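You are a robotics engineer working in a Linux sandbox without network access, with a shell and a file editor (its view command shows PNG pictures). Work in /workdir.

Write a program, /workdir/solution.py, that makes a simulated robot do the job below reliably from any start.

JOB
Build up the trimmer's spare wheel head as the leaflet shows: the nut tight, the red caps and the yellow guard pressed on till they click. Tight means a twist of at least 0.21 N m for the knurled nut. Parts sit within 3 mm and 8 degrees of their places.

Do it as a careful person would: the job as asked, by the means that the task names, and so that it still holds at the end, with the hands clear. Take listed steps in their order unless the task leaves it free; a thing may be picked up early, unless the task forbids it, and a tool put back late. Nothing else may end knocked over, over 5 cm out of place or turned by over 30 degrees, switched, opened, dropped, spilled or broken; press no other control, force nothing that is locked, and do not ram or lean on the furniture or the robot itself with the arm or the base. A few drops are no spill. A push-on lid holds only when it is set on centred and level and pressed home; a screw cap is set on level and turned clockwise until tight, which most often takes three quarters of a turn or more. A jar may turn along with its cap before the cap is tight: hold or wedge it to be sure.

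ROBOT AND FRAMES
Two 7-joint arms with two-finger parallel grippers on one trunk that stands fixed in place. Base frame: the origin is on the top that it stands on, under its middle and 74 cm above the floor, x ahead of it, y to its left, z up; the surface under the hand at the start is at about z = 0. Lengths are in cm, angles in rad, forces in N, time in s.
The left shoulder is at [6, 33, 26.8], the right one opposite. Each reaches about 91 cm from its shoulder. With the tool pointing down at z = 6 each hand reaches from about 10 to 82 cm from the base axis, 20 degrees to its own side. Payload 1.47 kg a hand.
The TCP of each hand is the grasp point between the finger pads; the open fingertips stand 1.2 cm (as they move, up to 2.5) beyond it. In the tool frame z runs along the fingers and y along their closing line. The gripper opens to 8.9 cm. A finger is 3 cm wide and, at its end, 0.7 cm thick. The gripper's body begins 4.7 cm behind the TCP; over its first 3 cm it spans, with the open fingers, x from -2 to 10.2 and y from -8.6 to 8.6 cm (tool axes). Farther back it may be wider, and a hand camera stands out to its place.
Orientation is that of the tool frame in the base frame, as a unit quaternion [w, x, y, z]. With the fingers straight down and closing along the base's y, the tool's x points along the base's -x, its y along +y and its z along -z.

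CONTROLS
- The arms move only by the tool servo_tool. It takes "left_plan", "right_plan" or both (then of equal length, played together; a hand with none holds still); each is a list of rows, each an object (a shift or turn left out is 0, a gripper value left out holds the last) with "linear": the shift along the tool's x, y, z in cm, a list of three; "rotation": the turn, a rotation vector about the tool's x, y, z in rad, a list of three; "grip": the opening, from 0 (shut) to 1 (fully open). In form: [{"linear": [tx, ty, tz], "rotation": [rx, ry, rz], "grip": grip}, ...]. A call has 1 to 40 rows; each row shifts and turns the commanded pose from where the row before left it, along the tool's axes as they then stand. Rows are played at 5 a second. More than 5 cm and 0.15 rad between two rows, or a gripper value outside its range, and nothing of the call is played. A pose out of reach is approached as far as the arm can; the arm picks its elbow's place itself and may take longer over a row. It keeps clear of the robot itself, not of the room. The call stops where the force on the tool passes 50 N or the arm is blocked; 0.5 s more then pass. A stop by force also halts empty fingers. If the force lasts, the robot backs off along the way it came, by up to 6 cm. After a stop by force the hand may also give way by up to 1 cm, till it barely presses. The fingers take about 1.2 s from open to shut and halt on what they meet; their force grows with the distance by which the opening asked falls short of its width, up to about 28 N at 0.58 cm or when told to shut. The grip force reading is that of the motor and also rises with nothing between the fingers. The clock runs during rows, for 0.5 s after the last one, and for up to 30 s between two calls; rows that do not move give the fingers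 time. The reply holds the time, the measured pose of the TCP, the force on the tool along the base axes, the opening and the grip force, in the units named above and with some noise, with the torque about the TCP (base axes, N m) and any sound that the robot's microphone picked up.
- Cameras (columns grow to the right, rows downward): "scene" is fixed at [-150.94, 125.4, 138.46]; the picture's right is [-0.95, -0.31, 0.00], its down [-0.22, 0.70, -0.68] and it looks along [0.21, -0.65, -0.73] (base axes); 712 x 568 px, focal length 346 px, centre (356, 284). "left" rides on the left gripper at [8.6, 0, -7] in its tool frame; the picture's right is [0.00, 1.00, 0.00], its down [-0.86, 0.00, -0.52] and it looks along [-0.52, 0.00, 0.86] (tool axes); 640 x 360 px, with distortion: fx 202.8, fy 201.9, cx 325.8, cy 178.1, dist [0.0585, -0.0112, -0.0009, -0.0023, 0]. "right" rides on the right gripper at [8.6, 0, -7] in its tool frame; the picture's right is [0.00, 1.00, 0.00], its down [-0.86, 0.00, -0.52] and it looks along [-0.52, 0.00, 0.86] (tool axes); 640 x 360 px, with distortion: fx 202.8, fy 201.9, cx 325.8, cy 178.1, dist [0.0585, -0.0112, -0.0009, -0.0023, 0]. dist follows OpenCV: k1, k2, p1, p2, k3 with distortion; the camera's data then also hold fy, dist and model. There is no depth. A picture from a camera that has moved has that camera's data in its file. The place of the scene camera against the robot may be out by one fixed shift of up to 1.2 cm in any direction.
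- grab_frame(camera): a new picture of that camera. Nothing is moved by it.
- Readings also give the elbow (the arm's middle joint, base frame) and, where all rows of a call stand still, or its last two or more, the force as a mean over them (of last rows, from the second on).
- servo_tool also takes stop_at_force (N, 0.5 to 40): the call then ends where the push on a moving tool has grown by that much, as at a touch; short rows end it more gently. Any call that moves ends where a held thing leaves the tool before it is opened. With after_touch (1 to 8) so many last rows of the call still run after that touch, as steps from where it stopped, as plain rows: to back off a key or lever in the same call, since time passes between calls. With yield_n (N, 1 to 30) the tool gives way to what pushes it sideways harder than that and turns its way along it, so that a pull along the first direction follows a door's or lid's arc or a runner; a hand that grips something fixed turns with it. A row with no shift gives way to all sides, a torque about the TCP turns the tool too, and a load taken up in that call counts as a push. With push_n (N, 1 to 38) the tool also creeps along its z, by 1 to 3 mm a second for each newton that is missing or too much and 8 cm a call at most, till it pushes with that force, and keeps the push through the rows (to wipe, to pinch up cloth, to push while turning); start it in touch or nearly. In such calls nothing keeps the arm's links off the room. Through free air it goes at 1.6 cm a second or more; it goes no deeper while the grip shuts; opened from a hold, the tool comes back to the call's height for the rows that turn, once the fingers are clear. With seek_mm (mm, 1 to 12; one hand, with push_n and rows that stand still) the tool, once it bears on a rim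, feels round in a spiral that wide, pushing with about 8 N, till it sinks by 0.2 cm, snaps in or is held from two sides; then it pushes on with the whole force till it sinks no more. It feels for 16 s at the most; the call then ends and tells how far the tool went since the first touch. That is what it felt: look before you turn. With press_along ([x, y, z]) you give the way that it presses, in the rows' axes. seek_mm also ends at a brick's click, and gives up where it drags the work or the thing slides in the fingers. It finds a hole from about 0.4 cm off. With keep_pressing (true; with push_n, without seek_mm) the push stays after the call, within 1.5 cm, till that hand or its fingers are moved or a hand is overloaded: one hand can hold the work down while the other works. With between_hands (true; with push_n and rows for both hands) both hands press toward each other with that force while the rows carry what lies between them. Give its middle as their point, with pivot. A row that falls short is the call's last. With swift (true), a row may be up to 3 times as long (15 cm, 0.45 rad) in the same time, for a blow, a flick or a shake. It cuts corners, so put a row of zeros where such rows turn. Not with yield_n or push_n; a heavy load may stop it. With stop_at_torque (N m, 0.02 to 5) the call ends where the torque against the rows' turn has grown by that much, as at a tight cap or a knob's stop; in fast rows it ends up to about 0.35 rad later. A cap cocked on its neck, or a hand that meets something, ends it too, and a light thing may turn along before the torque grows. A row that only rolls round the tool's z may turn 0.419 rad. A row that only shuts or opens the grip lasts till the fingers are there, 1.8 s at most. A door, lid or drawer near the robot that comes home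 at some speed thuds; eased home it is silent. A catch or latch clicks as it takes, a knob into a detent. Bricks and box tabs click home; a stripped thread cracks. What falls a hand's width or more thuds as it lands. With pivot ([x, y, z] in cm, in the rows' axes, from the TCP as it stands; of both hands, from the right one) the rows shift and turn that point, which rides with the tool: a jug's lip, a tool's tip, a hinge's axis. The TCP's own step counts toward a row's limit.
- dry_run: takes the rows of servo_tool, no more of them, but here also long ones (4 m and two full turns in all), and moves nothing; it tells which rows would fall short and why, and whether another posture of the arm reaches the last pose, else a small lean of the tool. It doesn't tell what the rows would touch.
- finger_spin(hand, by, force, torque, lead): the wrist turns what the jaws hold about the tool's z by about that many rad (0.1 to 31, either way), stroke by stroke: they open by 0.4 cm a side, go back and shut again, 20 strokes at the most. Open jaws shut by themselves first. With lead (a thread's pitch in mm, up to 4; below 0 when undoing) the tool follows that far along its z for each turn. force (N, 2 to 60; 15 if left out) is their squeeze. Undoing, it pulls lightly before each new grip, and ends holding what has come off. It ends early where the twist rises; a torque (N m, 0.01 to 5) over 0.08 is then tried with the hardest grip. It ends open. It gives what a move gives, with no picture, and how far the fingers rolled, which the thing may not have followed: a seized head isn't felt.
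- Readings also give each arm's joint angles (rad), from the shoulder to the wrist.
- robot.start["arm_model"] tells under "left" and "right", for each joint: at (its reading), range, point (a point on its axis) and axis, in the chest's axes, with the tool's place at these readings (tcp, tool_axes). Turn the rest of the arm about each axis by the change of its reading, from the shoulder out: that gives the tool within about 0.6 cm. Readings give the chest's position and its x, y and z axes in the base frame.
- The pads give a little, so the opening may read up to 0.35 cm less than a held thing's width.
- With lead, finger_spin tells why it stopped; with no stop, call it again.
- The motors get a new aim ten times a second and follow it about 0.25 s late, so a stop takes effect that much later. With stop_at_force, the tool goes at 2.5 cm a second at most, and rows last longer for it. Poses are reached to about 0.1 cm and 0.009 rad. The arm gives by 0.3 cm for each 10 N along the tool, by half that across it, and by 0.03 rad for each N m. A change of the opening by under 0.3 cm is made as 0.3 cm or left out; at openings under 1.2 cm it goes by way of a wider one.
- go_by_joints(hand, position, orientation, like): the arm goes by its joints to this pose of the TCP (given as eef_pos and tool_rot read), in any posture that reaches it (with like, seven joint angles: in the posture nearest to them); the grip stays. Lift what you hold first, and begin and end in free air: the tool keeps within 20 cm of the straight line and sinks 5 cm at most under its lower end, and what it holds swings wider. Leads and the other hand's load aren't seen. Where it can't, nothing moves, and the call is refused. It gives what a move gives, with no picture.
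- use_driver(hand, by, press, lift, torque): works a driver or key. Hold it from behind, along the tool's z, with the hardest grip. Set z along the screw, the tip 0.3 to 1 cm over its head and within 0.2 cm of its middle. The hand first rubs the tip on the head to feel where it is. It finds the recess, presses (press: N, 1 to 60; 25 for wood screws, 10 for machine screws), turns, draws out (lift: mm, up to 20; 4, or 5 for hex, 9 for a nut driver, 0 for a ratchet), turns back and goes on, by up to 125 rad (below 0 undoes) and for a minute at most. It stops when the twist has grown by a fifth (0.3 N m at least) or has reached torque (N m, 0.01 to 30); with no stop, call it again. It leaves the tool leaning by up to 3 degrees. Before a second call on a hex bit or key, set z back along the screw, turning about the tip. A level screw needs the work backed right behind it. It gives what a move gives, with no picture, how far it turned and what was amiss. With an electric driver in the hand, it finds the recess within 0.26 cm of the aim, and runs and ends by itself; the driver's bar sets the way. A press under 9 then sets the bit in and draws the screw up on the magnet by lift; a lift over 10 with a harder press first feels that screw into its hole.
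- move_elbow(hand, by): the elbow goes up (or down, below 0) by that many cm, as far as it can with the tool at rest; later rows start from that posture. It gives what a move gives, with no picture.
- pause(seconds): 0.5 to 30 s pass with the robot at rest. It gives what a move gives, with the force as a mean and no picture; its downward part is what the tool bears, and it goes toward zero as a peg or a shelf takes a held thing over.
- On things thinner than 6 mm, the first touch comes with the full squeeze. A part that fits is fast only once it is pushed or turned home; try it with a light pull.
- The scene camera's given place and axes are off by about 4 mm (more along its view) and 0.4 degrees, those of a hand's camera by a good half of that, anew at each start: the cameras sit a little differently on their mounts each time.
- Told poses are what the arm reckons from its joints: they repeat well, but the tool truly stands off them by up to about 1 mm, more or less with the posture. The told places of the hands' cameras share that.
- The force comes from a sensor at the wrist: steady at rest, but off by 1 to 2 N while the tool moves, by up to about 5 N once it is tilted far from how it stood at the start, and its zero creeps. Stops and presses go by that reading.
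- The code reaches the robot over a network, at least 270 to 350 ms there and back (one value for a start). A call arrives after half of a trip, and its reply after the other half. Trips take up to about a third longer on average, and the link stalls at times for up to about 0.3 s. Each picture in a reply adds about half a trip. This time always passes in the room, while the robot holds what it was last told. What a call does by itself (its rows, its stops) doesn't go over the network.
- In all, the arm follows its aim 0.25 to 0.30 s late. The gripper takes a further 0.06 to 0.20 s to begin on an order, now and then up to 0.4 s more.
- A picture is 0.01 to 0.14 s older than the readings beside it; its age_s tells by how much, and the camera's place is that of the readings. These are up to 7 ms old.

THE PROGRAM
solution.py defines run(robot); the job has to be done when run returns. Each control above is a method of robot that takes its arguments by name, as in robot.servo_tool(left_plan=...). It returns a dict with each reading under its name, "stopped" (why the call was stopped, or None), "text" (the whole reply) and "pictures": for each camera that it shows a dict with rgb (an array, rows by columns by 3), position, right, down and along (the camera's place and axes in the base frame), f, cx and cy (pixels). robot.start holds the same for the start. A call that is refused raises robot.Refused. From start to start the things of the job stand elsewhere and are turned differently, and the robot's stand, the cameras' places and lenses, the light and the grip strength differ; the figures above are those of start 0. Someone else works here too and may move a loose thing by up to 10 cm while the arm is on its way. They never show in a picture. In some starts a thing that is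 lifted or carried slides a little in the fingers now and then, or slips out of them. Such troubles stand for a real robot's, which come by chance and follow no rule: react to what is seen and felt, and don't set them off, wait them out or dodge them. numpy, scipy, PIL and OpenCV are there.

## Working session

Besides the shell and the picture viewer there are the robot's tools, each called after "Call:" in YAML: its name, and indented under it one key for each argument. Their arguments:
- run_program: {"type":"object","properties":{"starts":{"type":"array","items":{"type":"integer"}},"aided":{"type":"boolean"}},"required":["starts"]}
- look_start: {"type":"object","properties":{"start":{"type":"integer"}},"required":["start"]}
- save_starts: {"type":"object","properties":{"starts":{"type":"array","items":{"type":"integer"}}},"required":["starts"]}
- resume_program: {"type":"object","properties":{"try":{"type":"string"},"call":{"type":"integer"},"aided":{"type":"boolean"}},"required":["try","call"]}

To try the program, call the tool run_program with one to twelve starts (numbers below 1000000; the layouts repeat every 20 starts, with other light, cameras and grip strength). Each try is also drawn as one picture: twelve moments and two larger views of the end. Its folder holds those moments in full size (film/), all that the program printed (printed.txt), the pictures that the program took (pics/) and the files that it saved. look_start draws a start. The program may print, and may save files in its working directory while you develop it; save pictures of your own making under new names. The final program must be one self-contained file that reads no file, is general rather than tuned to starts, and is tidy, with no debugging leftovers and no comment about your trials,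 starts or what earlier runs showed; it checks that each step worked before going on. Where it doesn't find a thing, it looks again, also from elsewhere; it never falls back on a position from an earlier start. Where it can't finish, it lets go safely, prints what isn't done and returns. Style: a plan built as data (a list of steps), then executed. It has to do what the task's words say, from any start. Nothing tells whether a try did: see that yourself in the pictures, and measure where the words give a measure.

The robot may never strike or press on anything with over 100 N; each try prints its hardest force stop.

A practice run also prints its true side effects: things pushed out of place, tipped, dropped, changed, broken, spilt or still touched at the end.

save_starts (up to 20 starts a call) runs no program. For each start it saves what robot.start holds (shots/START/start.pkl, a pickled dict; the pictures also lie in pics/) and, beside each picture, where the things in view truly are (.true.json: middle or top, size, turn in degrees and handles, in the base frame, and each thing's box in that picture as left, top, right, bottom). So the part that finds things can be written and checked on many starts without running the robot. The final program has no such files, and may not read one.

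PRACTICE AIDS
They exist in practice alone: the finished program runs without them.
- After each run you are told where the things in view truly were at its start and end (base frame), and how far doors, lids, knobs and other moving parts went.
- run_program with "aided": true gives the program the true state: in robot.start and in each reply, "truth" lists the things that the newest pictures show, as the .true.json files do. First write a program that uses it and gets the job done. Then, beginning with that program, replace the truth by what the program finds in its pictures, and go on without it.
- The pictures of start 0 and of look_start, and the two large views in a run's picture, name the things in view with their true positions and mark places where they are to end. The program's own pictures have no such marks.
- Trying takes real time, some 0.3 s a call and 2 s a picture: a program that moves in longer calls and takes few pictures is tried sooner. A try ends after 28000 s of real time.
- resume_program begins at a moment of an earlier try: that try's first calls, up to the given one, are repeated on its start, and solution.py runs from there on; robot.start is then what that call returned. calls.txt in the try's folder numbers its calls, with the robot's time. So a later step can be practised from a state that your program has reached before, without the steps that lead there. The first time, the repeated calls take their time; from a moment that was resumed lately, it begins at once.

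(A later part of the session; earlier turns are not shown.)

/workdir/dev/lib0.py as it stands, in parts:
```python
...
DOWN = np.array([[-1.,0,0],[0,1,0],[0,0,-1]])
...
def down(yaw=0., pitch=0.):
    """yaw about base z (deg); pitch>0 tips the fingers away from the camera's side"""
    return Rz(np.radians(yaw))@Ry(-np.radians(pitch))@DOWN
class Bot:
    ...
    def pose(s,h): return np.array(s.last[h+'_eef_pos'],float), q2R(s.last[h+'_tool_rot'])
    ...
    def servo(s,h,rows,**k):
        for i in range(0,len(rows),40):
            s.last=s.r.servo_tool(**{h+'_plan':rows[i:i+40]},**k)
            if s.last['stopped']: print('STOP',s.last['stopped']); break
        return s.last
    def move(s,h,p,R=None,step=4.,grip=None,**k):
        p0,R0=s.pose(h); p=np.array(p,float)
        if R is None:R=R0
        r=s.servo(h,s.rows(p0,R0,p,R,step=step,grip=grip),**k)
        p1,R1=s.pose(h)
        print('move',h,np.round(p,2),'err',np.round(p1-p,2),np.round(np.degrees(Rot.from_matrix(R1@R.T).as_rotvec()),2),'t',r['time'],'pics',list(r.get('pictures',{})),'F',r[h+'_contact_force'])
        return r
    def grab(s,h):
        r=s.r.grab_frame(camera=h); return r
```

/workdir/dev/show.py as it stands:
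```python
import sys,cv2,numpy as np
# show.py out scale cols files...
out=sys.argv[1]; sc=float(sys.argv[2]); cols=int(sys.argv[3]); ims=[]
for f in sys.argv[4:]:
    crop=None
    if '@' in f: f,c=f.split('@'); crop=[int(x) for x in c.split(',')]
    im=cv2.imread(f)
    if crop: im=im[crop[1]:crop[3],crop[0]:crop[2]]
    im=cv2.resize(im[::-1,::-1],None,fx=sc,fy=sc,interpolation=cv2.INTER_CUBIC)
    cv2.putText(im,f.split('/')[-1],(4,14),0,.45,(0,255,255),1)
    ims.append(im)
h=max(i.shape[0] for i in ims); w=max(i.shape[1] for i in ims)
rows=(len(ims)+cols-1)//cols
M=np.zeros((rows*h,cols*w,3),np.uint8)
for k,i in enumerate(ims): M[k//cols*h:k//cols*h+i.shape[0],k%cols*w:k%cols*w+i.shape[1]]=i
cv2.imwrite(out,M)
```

View /tmp/a.png

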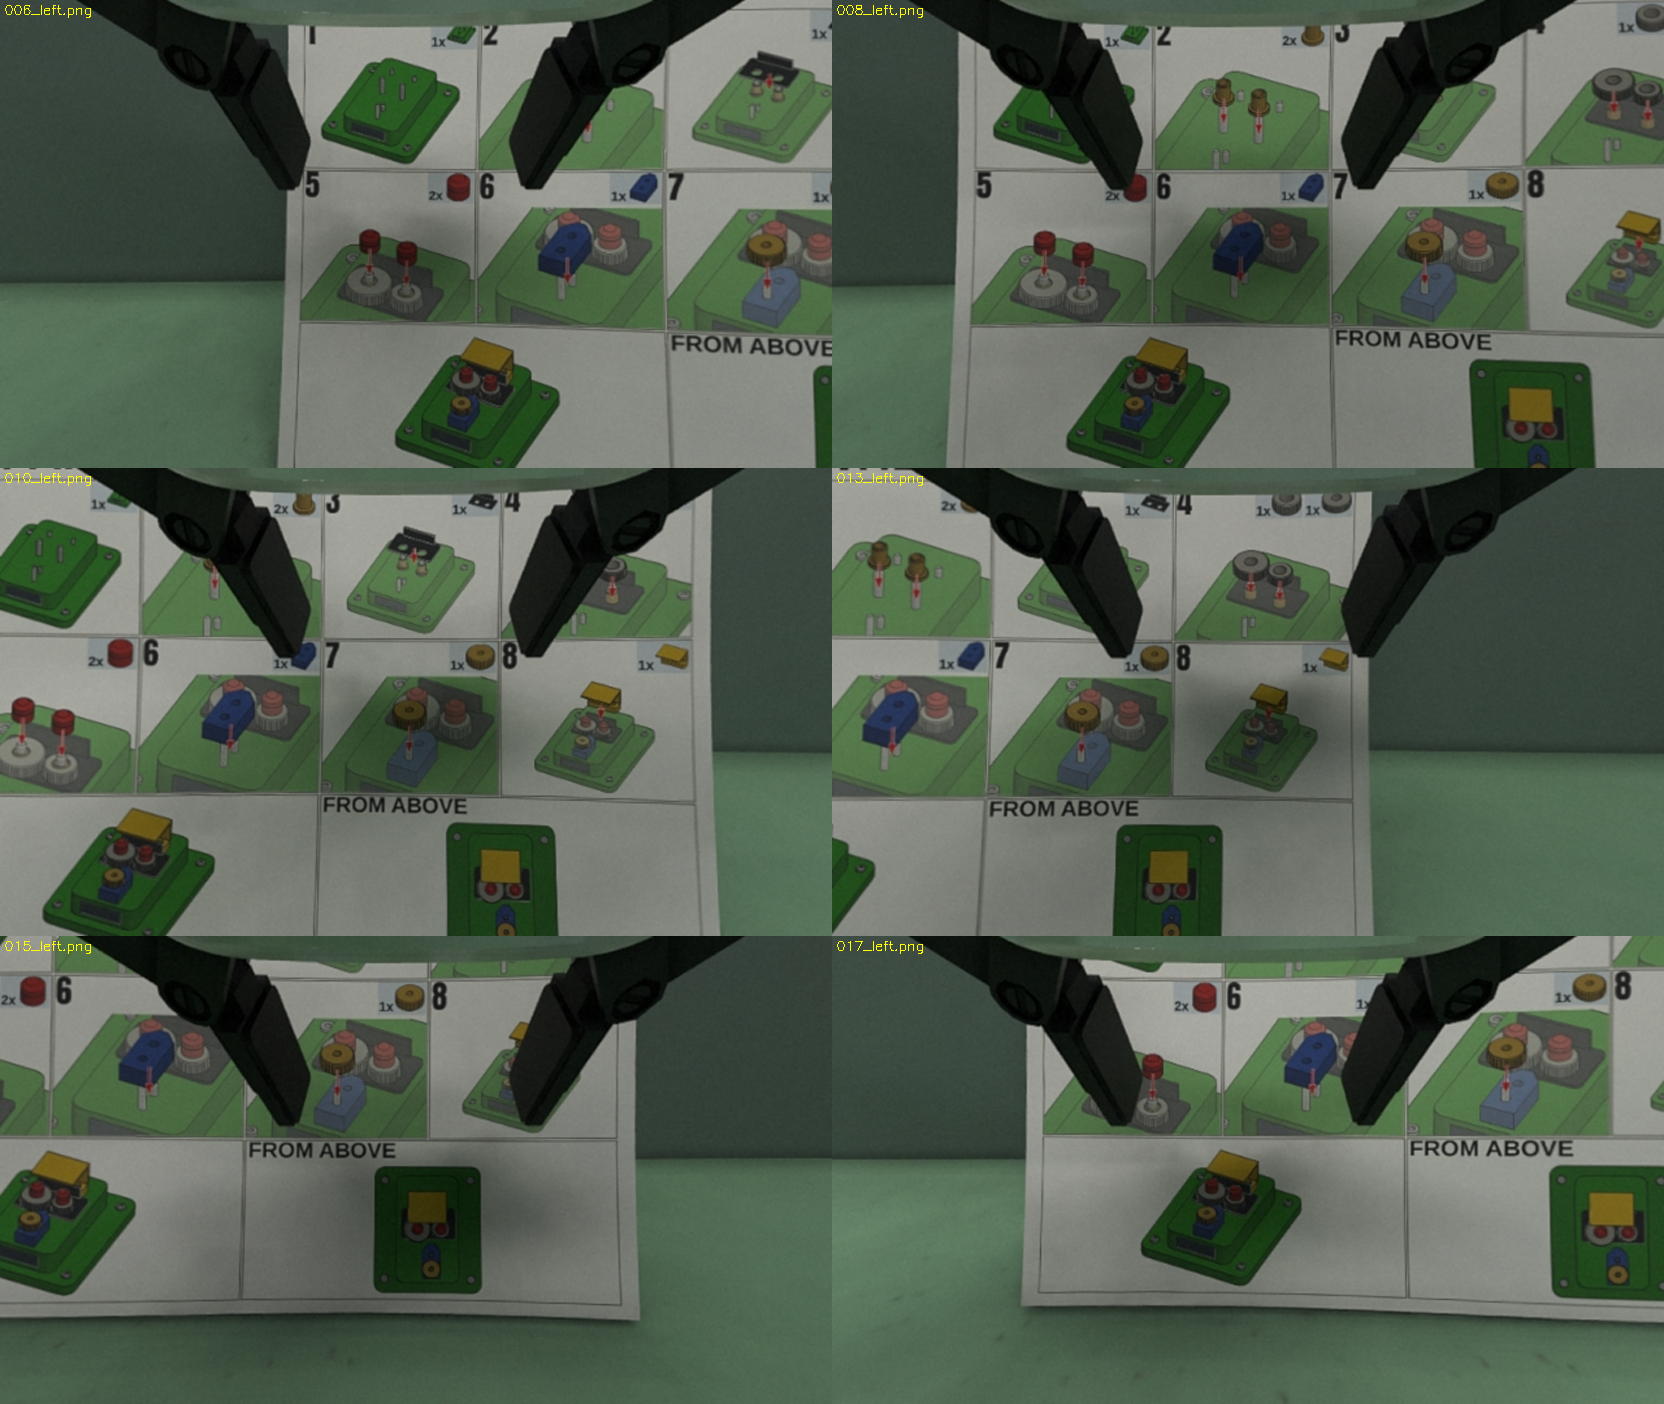

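View /tmp/b.png

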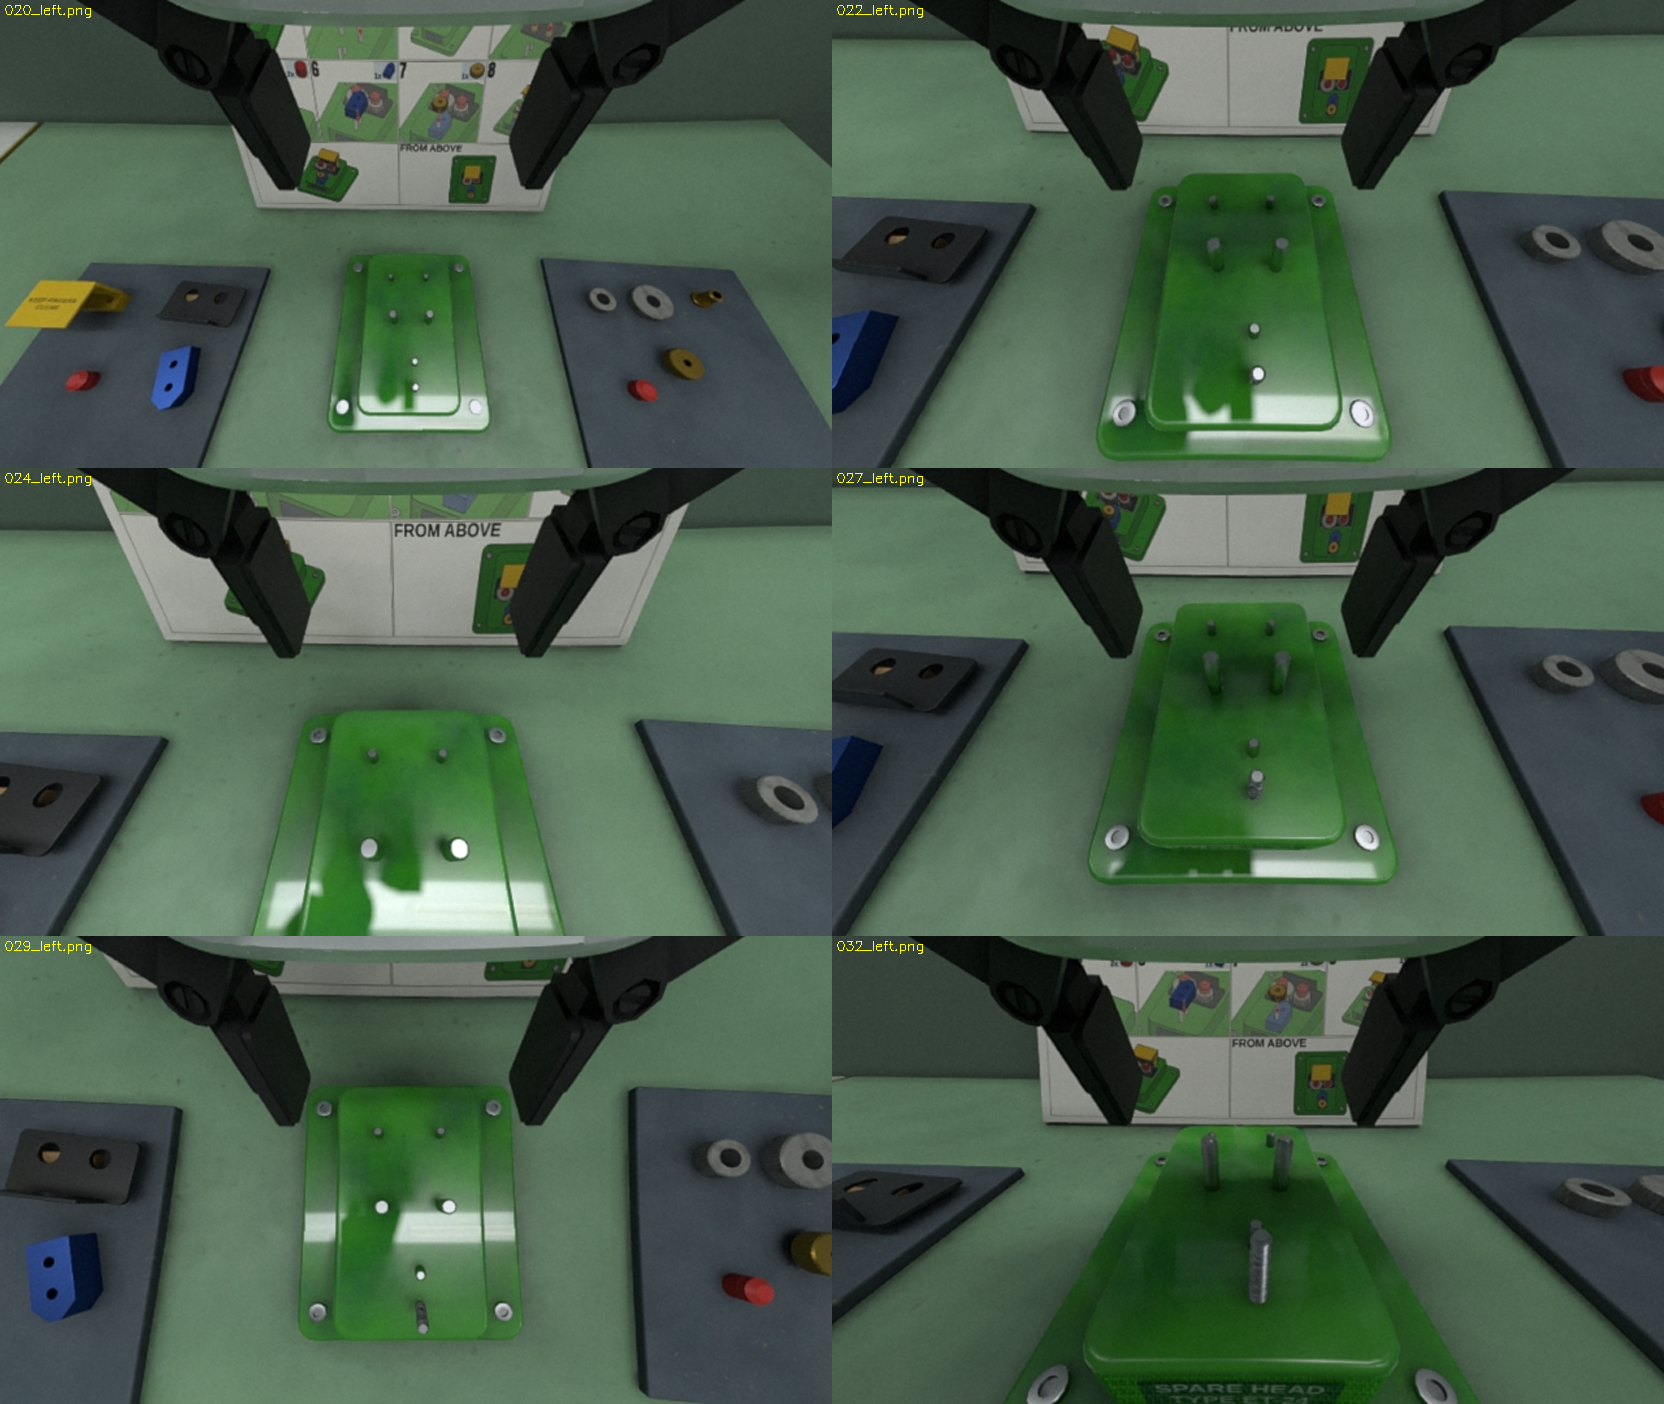

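View /tmp/c.png

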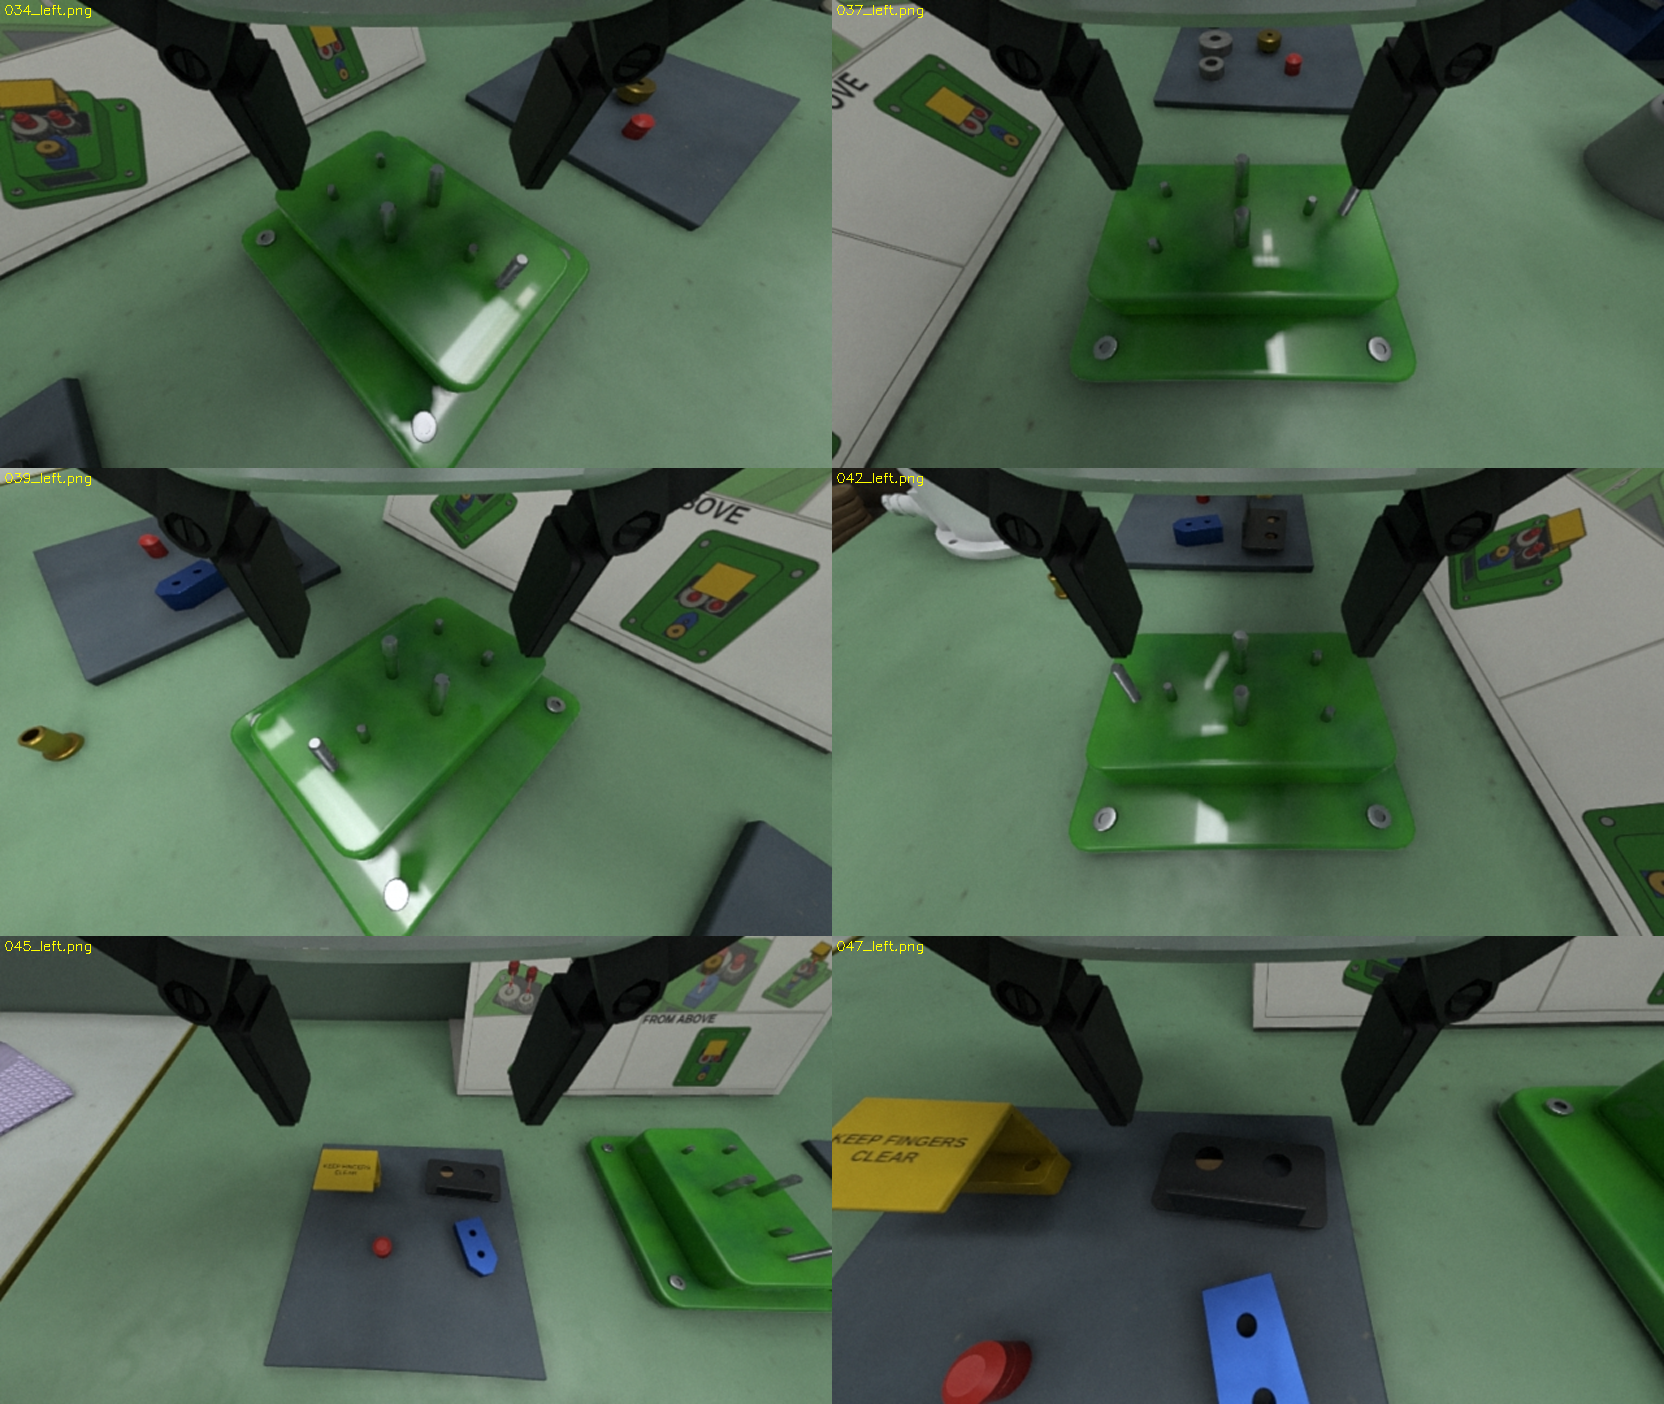

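```bash
cd /workdir; P=runs/004_start0/pics; F=($(ls $P/*.png | grep -v 000_)); C=170,0,490,260; A=(); for f in ${F[@]:18:16}; do A+=($f@$C); done; python3 dev/show.py /tmp/a.png 1.3 4 ${A[@]};  A=(); for f in ${F[@]:35:8}; do A+=($f@250,50,410,230); done; python3 dev/show.py /tmp/b.png 2.6 4 ${A[@]}
```

```text
(no output)
```

View /tmp/a.png

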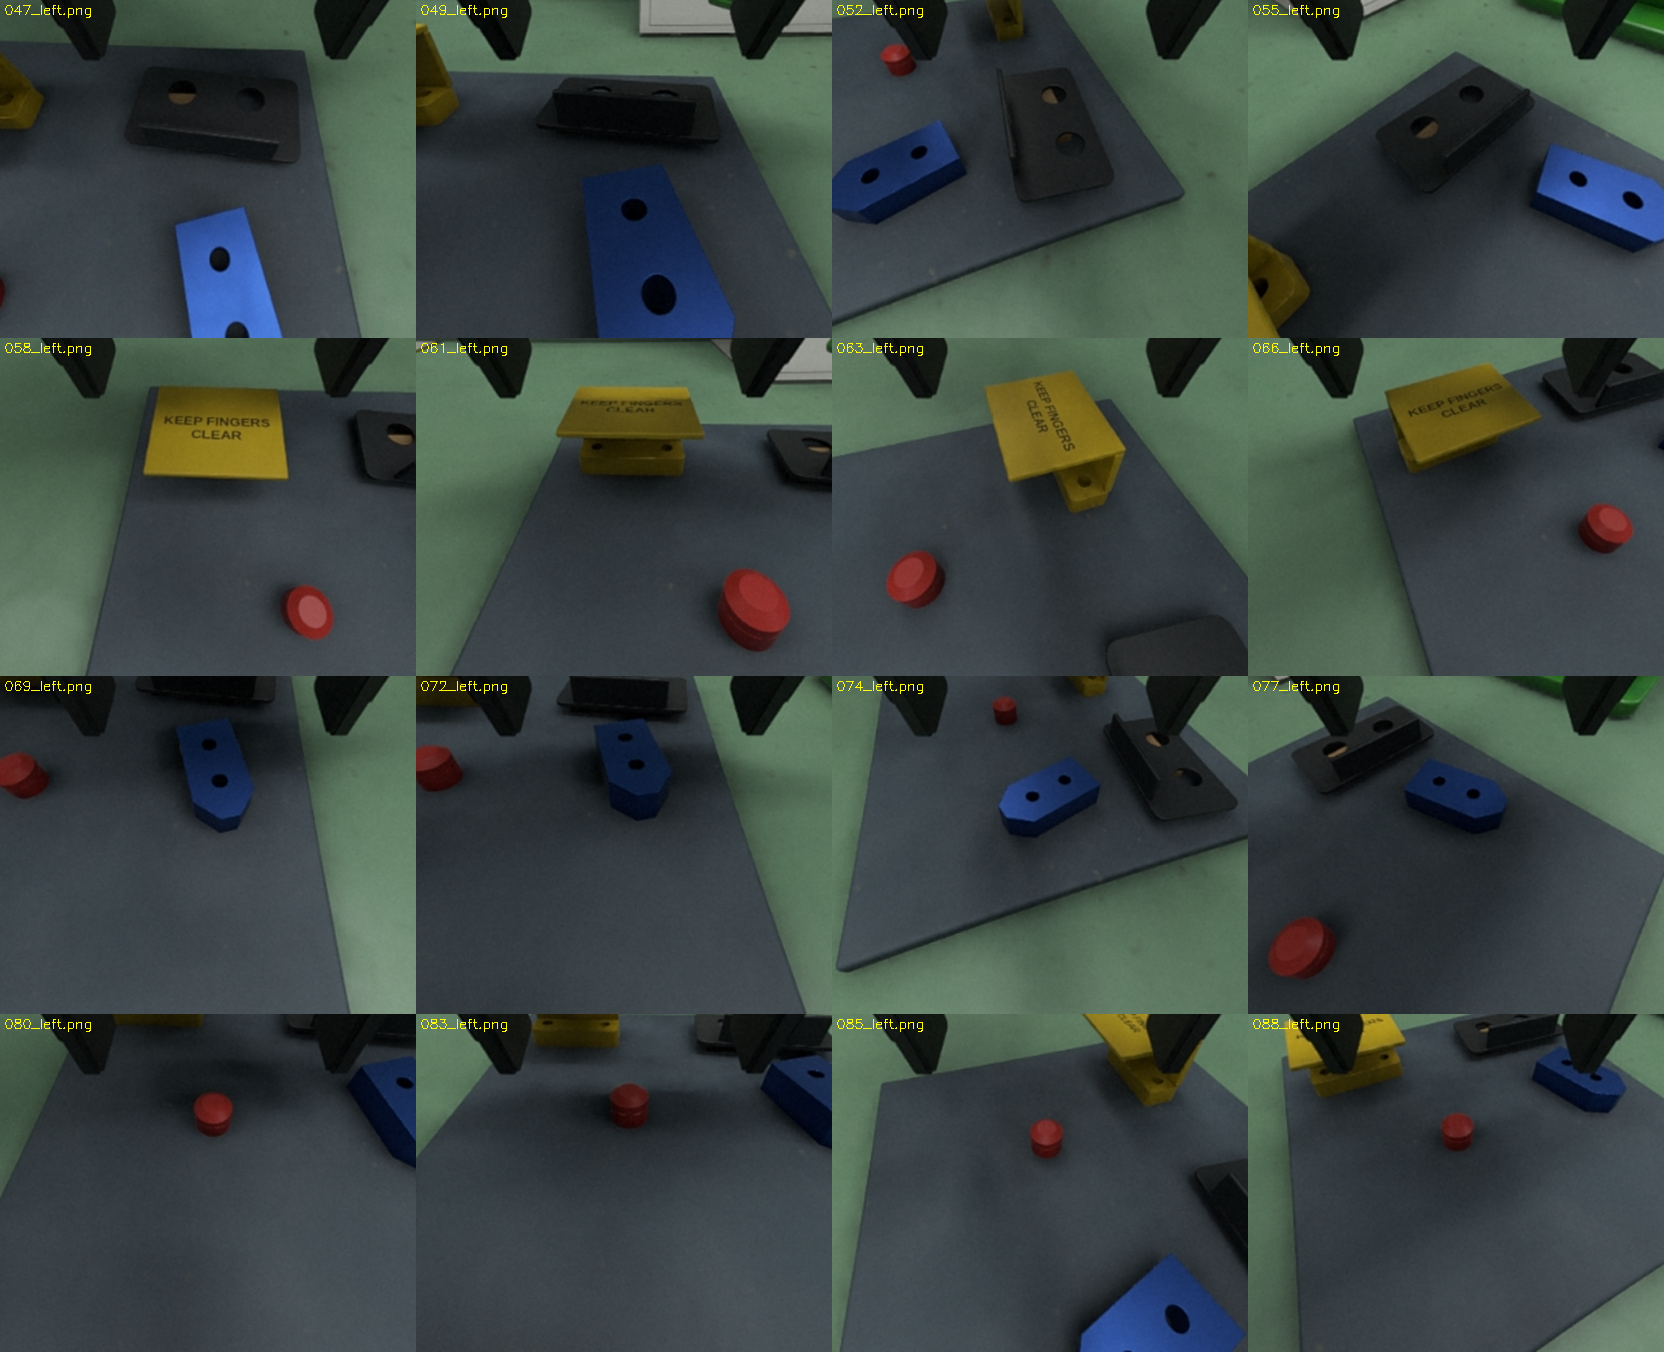

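View /tmp/b.png

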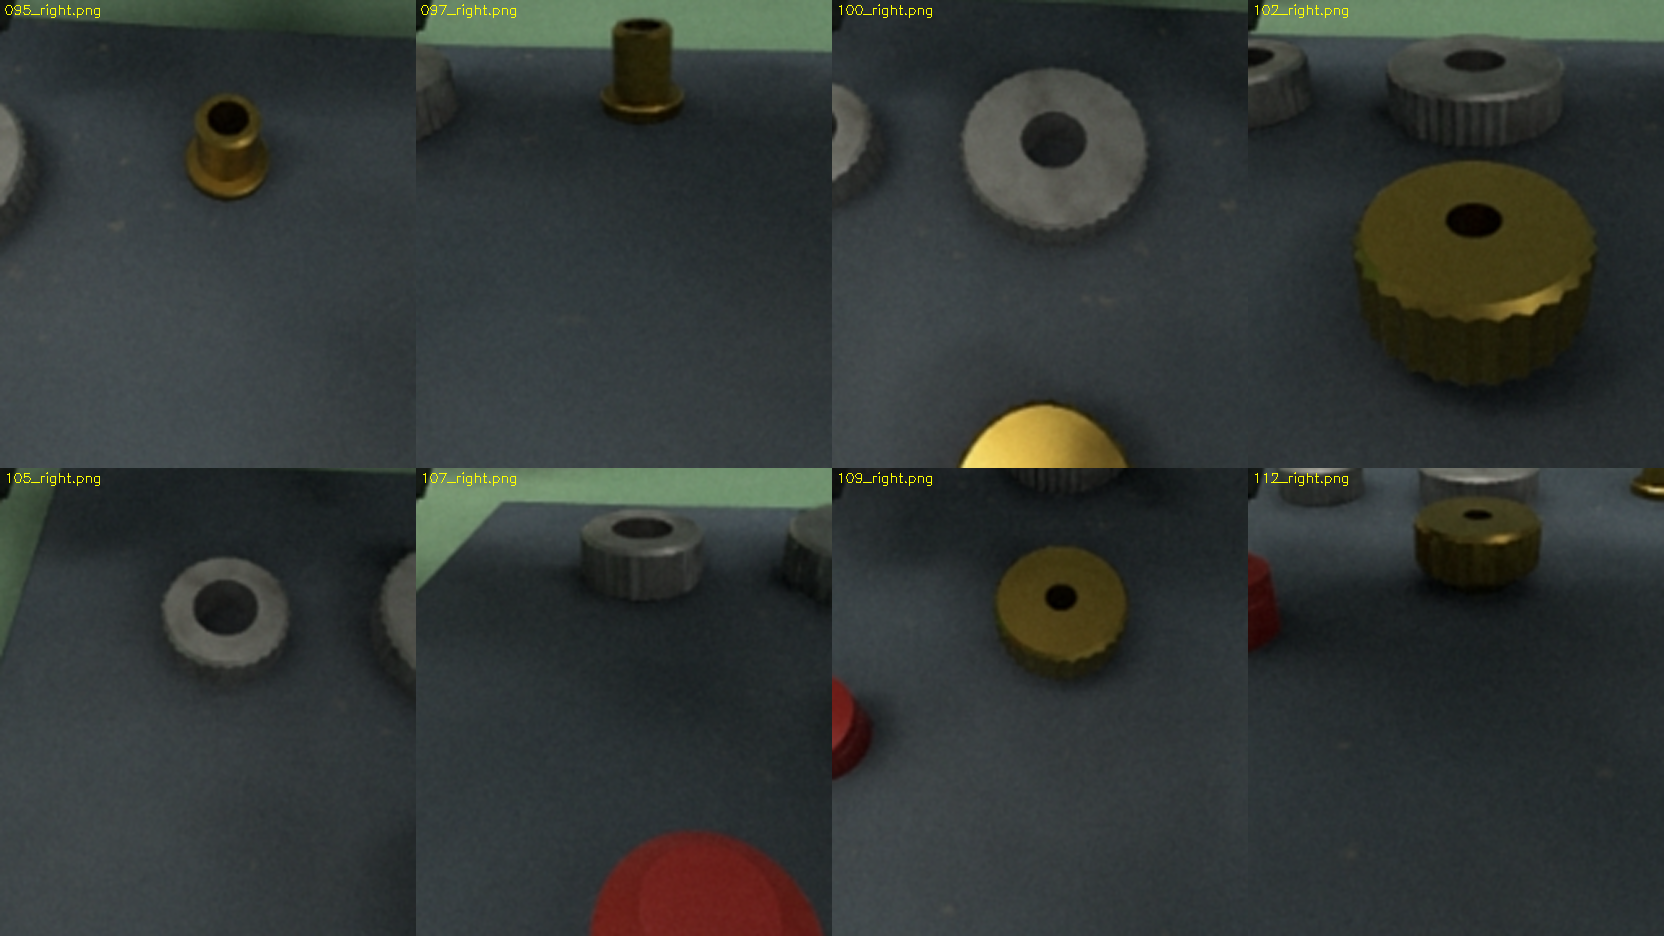

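```bash
cd /workdir; cat > dev/cam.py <<'EOF'
import numpy as np, cv2, json, glob
from scipy.spatial.transform import Rotation as Rot
class Cam:
    def __init__(s,d,rgb=None,off=None):
        s.d=d; s.rgb=rgb
        s.p=np.array(d['position'],float); R=np.array([d['right'],d['down'],d['along']],float).T
        u,_,vt=np.linalg.svd(R); s.R=u@vt
        if off is not None:
            s.p=s.p+s.R@off[:3]; s.R=s.R@Rot.from_rotvec(off[3:]).as_matrix()
        s.K=np.array([[d['f'],0,d['cx']],[0,d.get('fy',d['f']),d['cy']],[0,0,1.]]); s.D=np.array(d.get('dist',[0]*5),float)
    def off(s,o): return Cam(s.d,s.rgb,o)
    def proj(s,P):
        q=(np.asarray(P,float)-s.p)@s.R
        x=q[...,0]/q[...,2]; y=q[...,1]/q[...,2]; r2=x*x+y*y; k1,k2,p1,p2,k3=s.D
        g=1+k1*r2+k2*r2*r2+k3*r2**3
        return np.stack([s.K[0,0]*(x*g+2*p1*x*y+p2*(r2+2*x*x))+s.K[0,2], s.K[1,1]*(y*g+p1*(r2+2*y*y)+2*p2*x*y)+s.K[1,2]],-1)
    def ray(s,uv):
        uv=np.asarray(uv,float); n=cv2.undistortPointsIter(uv.reshape(-1,1,2),s.K,s.D,None,None,(3,30,1e-9)).reshape(-1,2)
        d=np.c_[n,np.ones(len(n))]@s.R.T
        return (d/np.linalg.norm(d,axis=1)[:,None]).reshape(uv.shape[:-1]+(3,))
    def onz(s,uv,z):
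        d=s.ray(uv); return s.p+d*((z-s.p[2])/d[...,2])[...,None]
    def ortho(s,c,half,z,res):
        """x up, y left"""
        n=int(2*half/res); a=half-(np.arange(n)+.5)*res
        X,Y=np.meshgrid(c[0]+a,c[1]+a,indexing='ij')
        uv=s.proj(np.stack([X,Y,np.full_like(X,z)],-1)).astype(np.float32)
        return cv2.remap(s.rgb,uv[...,0],uv[...,1],cv2.INTER_CUBIC)
def load(f,off=None):
    return Cam(json.load(open(f.replace('.png','.json'))),cv2.imread(f)[:,:,::-1].copy(),off)
def montage(ims,cols,out):
    h=max(i.shape[0] for i in ims); w=max(i.shape[1] for i in ims); rows=(len(ims)+cols-1)//cols
    M=np.zeros((rows*h,cols*w,3),np.uint8)
    for k,i in enumerate(ims): M[k//cols*h:k//cols*h+i.shape[0],k%cols*w:k%cols*w+i.shape[1]]=i
    cv2.imwrite(out,M[:,:,::-1])
def tri(cams,uvs):
    A=np.zeros((3,3));b=np.zeros(3)
    for c,uv in zip(cams,uvs):
        d=c.ray(np.array(uv,float)); M=np.eye(3)-np.outer(d,d); A+=M; b+=M@c.p
    return np.linalg.solve(A,b)
EOF
cat > dev/t1.py <<'EOF'
import sys; sys.path.insert(0,'dev')
from cam import *
from scipy.optimize import least_squares
P='runs/004_start0/pics/'
def px(x,y): # from montage coords
    x%=832; y%=468
    return (640-(x+.5)/1.3-.5, 360-(y+.5)/1.3-.5)
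obs={
'022':dict(b1=(1165,201),b2=(1319,201),b3=(1124,412),b4=(1362,412),s1=(1213,244),s2=(1282,244),g1=(1213,200),g2=(1270,200),d=(1254,328),t=(1258,374)),
'024':dict(b1=(318,735),b2=(497,735),s1=(369,848),s2=(459,848),g1=(372,753),g2=(443,753)),
'027':dict(b1=(1162,635),b2=(1320,635),b3=(1116,836),b4=(1367,837),s1=(1211,658),s2=(1283,658),g1=(1211,625),g2=(1271,625),d=(1253,744),t=(1256,777)),
'029':dict(b1=(324,1108),b2=(493,1108),b3=(317,1311),b4=(503,1311),s1=(381,1207),s2=(449,1207),g1=(377,1132),g2=(441,1132),d=(420,1275),t=(423,1328)),
'032':dict(b3=(1048,1385),b4=(1435,1387),s1=(1210,1137),s2=(1284,1138),t=(1261,1236)),
'034':dict(b1=(266,237),b3=(424,427),s1=(387,207),s2=(436,171),t=(522,260),g1=(331,189),g2=(380,157),d=(472,248)),
'037':dict(b1=(1105,348),b3=(1379,348),s1=(1242,212),s2=(1242,159),g1=(1153,242),g2=(1164,186),d=(1312,200)),
'039':dict(b2=(555,704),b4=(396,894),s1=(390,641),s2=(441,680),t=(315,744),d=(361,729),g1=(438,623),g2=(489,655)),
'042':dict(b2=(1379,816),b4=(1105,818),s1=(1240,636),s2=(1241,690),t=(1118,669),d=(1167,686),g1=(1317,654),g2=(1329,710)),
}
cams={k:load(P+k+'_left.png') for k in obs}
names=sorted({n for o in obs.values() for n in o})
X0={n:tri([cams[k] for k in obs if n in obs[k]],[px(*obs[k][n]) for k in obs if n in obs[k]]) for n in names}
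def res(x):
    r=[]
    for k,o in obs.items():
        c=cams[k].off(x[:6])
        for n,uv in o.items():
            i=names.index(n); r+=list(c.proj(x[6+3*i:9+3*i])-px(*uv))
    return np.r_[r,x[:3]/.5,x[3:6]/.02]
s=least_squares(res,np.r_[np.zeros(6),np.ravel([X0[n] for n in names])],loss='soft_l1')
print(s.x[:6],np.sqrt(np.mean(s.fun**2)))
for i,n in enumerate(names): print(n,np.round(s.x[6+3*i:9+3*i]-[33,7,0],2),np.round(X0[n]-[33,7,0],2))
EOF
python3 dev/t1.py
```

```text
[ 0.08813496 -0.04584675 -0.04635696 -0.00550094  0.0001203   0.001251  ] 0.4579135677337773
b1 [7.31 6.23 1.79] [7.33 6.19 1.61]
b2 [ 7.28 -6.41  1.83] [ 7.25 -6.48  1.82]
b3 [-7.12  6.25  1.81] [-7.15  6.17  1.78]
b4 [-7.1  -6.4   1.82] [-7.08 -6.48  1.8 ]
d [-3.74 -0.63  5.66] [-3.75 -0.69  5.62]
g1 [4.58 1.83 5.31] [4.58 1.76 5.23]
g2 [ 4.59 -2.    5.31] [ 4.58 -2.07  5.23]
s1 [0.07 1.37 7.3 ] [0.07 1.29 7.26]
s2 [ 0.06 -2.07  7.29] [ 0.06 -2.14  7.25]
t [-5.75 -0.65  7.23] [-5.73 -0.73  7.2 ]
```

```bash
cd /workdir; cat > dev/t2.py <<'EOF'
import sys; sys.path.insert(0,'dev')
from cam import *
P='runs/004_start0/pics/'
off=np.array([0.088,-0.046,-0.046,-0.0055,0.0001,0.00125])
def O(k,c,half,z,res,yaw=0,gam=.6):
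    cam=load(P+k+'.png',off if 'left' in k else None)
    n=int(2*half/res); a=half-(np.arange(n)+.5)*res
    X,Y=np.meshgrid(a,a,indexing='ij'); cs,sn=np.cos(np.radians(yaw)),np.sin(np.radians(yaw))
    uv=cam.proj(np.stack([c[0]+cs*X-sn*Y,c[1]+sn*X+cs*Y,np.full_like(X,z)],-1)).astype(np.float32)
    im=cv2.remap(cam.rgb,uv[...,0],uv[...,1],cv2.INTER_CUBIC)
    im=(255*(im/255.)**gam).astype(np.uint8)
    for g in range(-int(half),int(half)+1):
        i=int(round((half-g)/res-.5))
        if 0<=i<n:
            im[i,::6]=(255,255,0) if g else (255,0,255); im[::6,i]=(255,255,0) if g else (255,0,255)
    cv2.putText(im,f'{k} z={z}',(3,12),0,.45,(0,255,255),1)
    return im
if __name__=='__main__':
    ims=[O(k+'_left',(35.9,30.3),5,1.8,.02,82+90) for k in ('047','052','055')]
    ims+=[O(k+'_left',(28.5,29.9),5,2.5,.02,104+90) for k in ('045','069','074')]
    ims+=[O(k+'_left',(35.2,42.3),5,5.2,.02,-92+90) for k in ('058','063','066')]
    montage(ims,3,'/tmp/a.png')
EOF
python3 dev/t2.py
```

```text
(no output)
```

View /tmp/a.png

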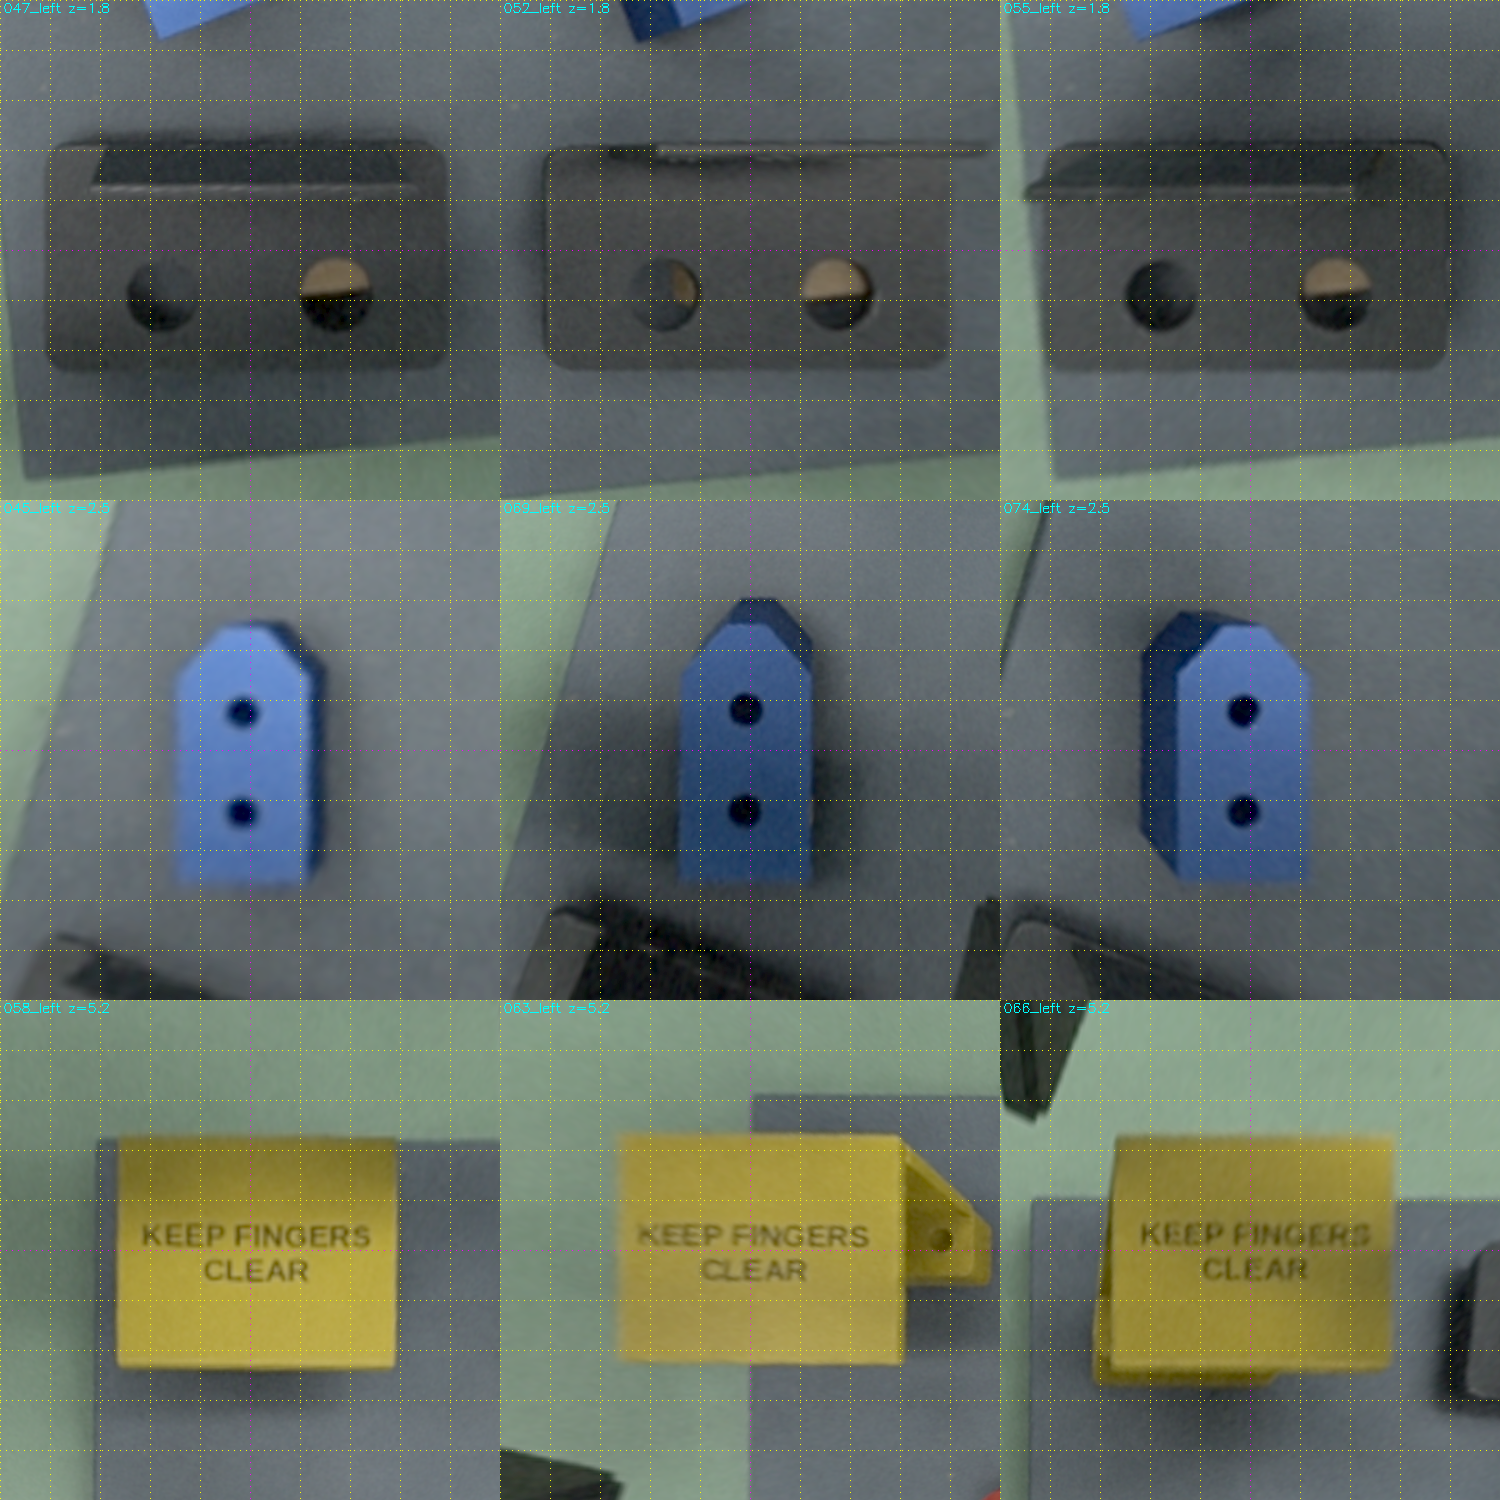

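```bash
cd /workdir; cat dev/lib0.py > solution.py; cat >> solution.py <<'EOF'
def run(robot):
    b=Bot(robot)
    b.move('right',[35,-35,25],down())
    b.move('left',[33,7,14],down())
    def show(tag):
        p,R=b.pose('left'); print(tag,b.last['time'],p,np.round(np.degrees(Rot.from_matrix(R@DOWN.T).as_rotvec()),2),b.last['left_contact_force'],b.last['left_finger_gap'],b.last['left_grasp_force'])
    for i in range(3):
        b.servo('left',[{}]*2); show('still')
    b.last=robot.pause(seconds=1); show('pause')
    for i in range(6):
        b.servo('left',[{'linear':[-.03,0,0]}]); show('x+.03')
    for i in range(6):
        b.servo('left',[{'linear':[.03,0,0]}]); show('x-.03')
    for i in range(5):
        b.servo('left',[{'linear':[0,.03,0]}]); show('y+.03')
    for i in range(5):
        b.servo('left',[{'linear':[0,0,.5]}]); show('z-.5')
    for i in range(3):
        b.servo('left',[{'linear':[0,0,-.25]}]*4); show('z+1')
    for i in range(4):
        b.servo('left',[{'linear':[0,0,.25]}]*2,stop_at_force=5); show('z-.5 guarded')
    for i in range(3):
        b.servo('left',[{'linear':[0,2,0]}]*2+[{}]*3); show('y+4')
        b.servo('left',[{'linear':[0,-2,0]}]*2+[{}]*3); show('y-4')
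    b.move('left',[33,7,16],down())
    b.move('left',[42,20,14],down())
    for g in (1,.8,.6,.45,.3,.2,.1,0):
        b.servo('left',[{'grip':g}]); show('grip %g'%g); b.grab('left')
    for g in (0,.2,.4,.6,.8,1):
        b.servo('left',[{'grip':g}])
        b.move('left',[44,20,3.5],down())
        b.servo('left',[{'linear':[0,0,.1]}]*30,stop_at_force=3); show('touch %g'%g)
        print(b.last['text'][:200] if g==0 else '')
        b.last=robot.pause(seconds=.5); show('  ')
        b.move('left',[44,20,4],down())
    b.move('right',[42,-35,14],down())
    for g in (1,.6,.3,0):
        b.servo('right',[{'grip':g}]); b.grab('right')
EOF
```

```text
(no output)
```

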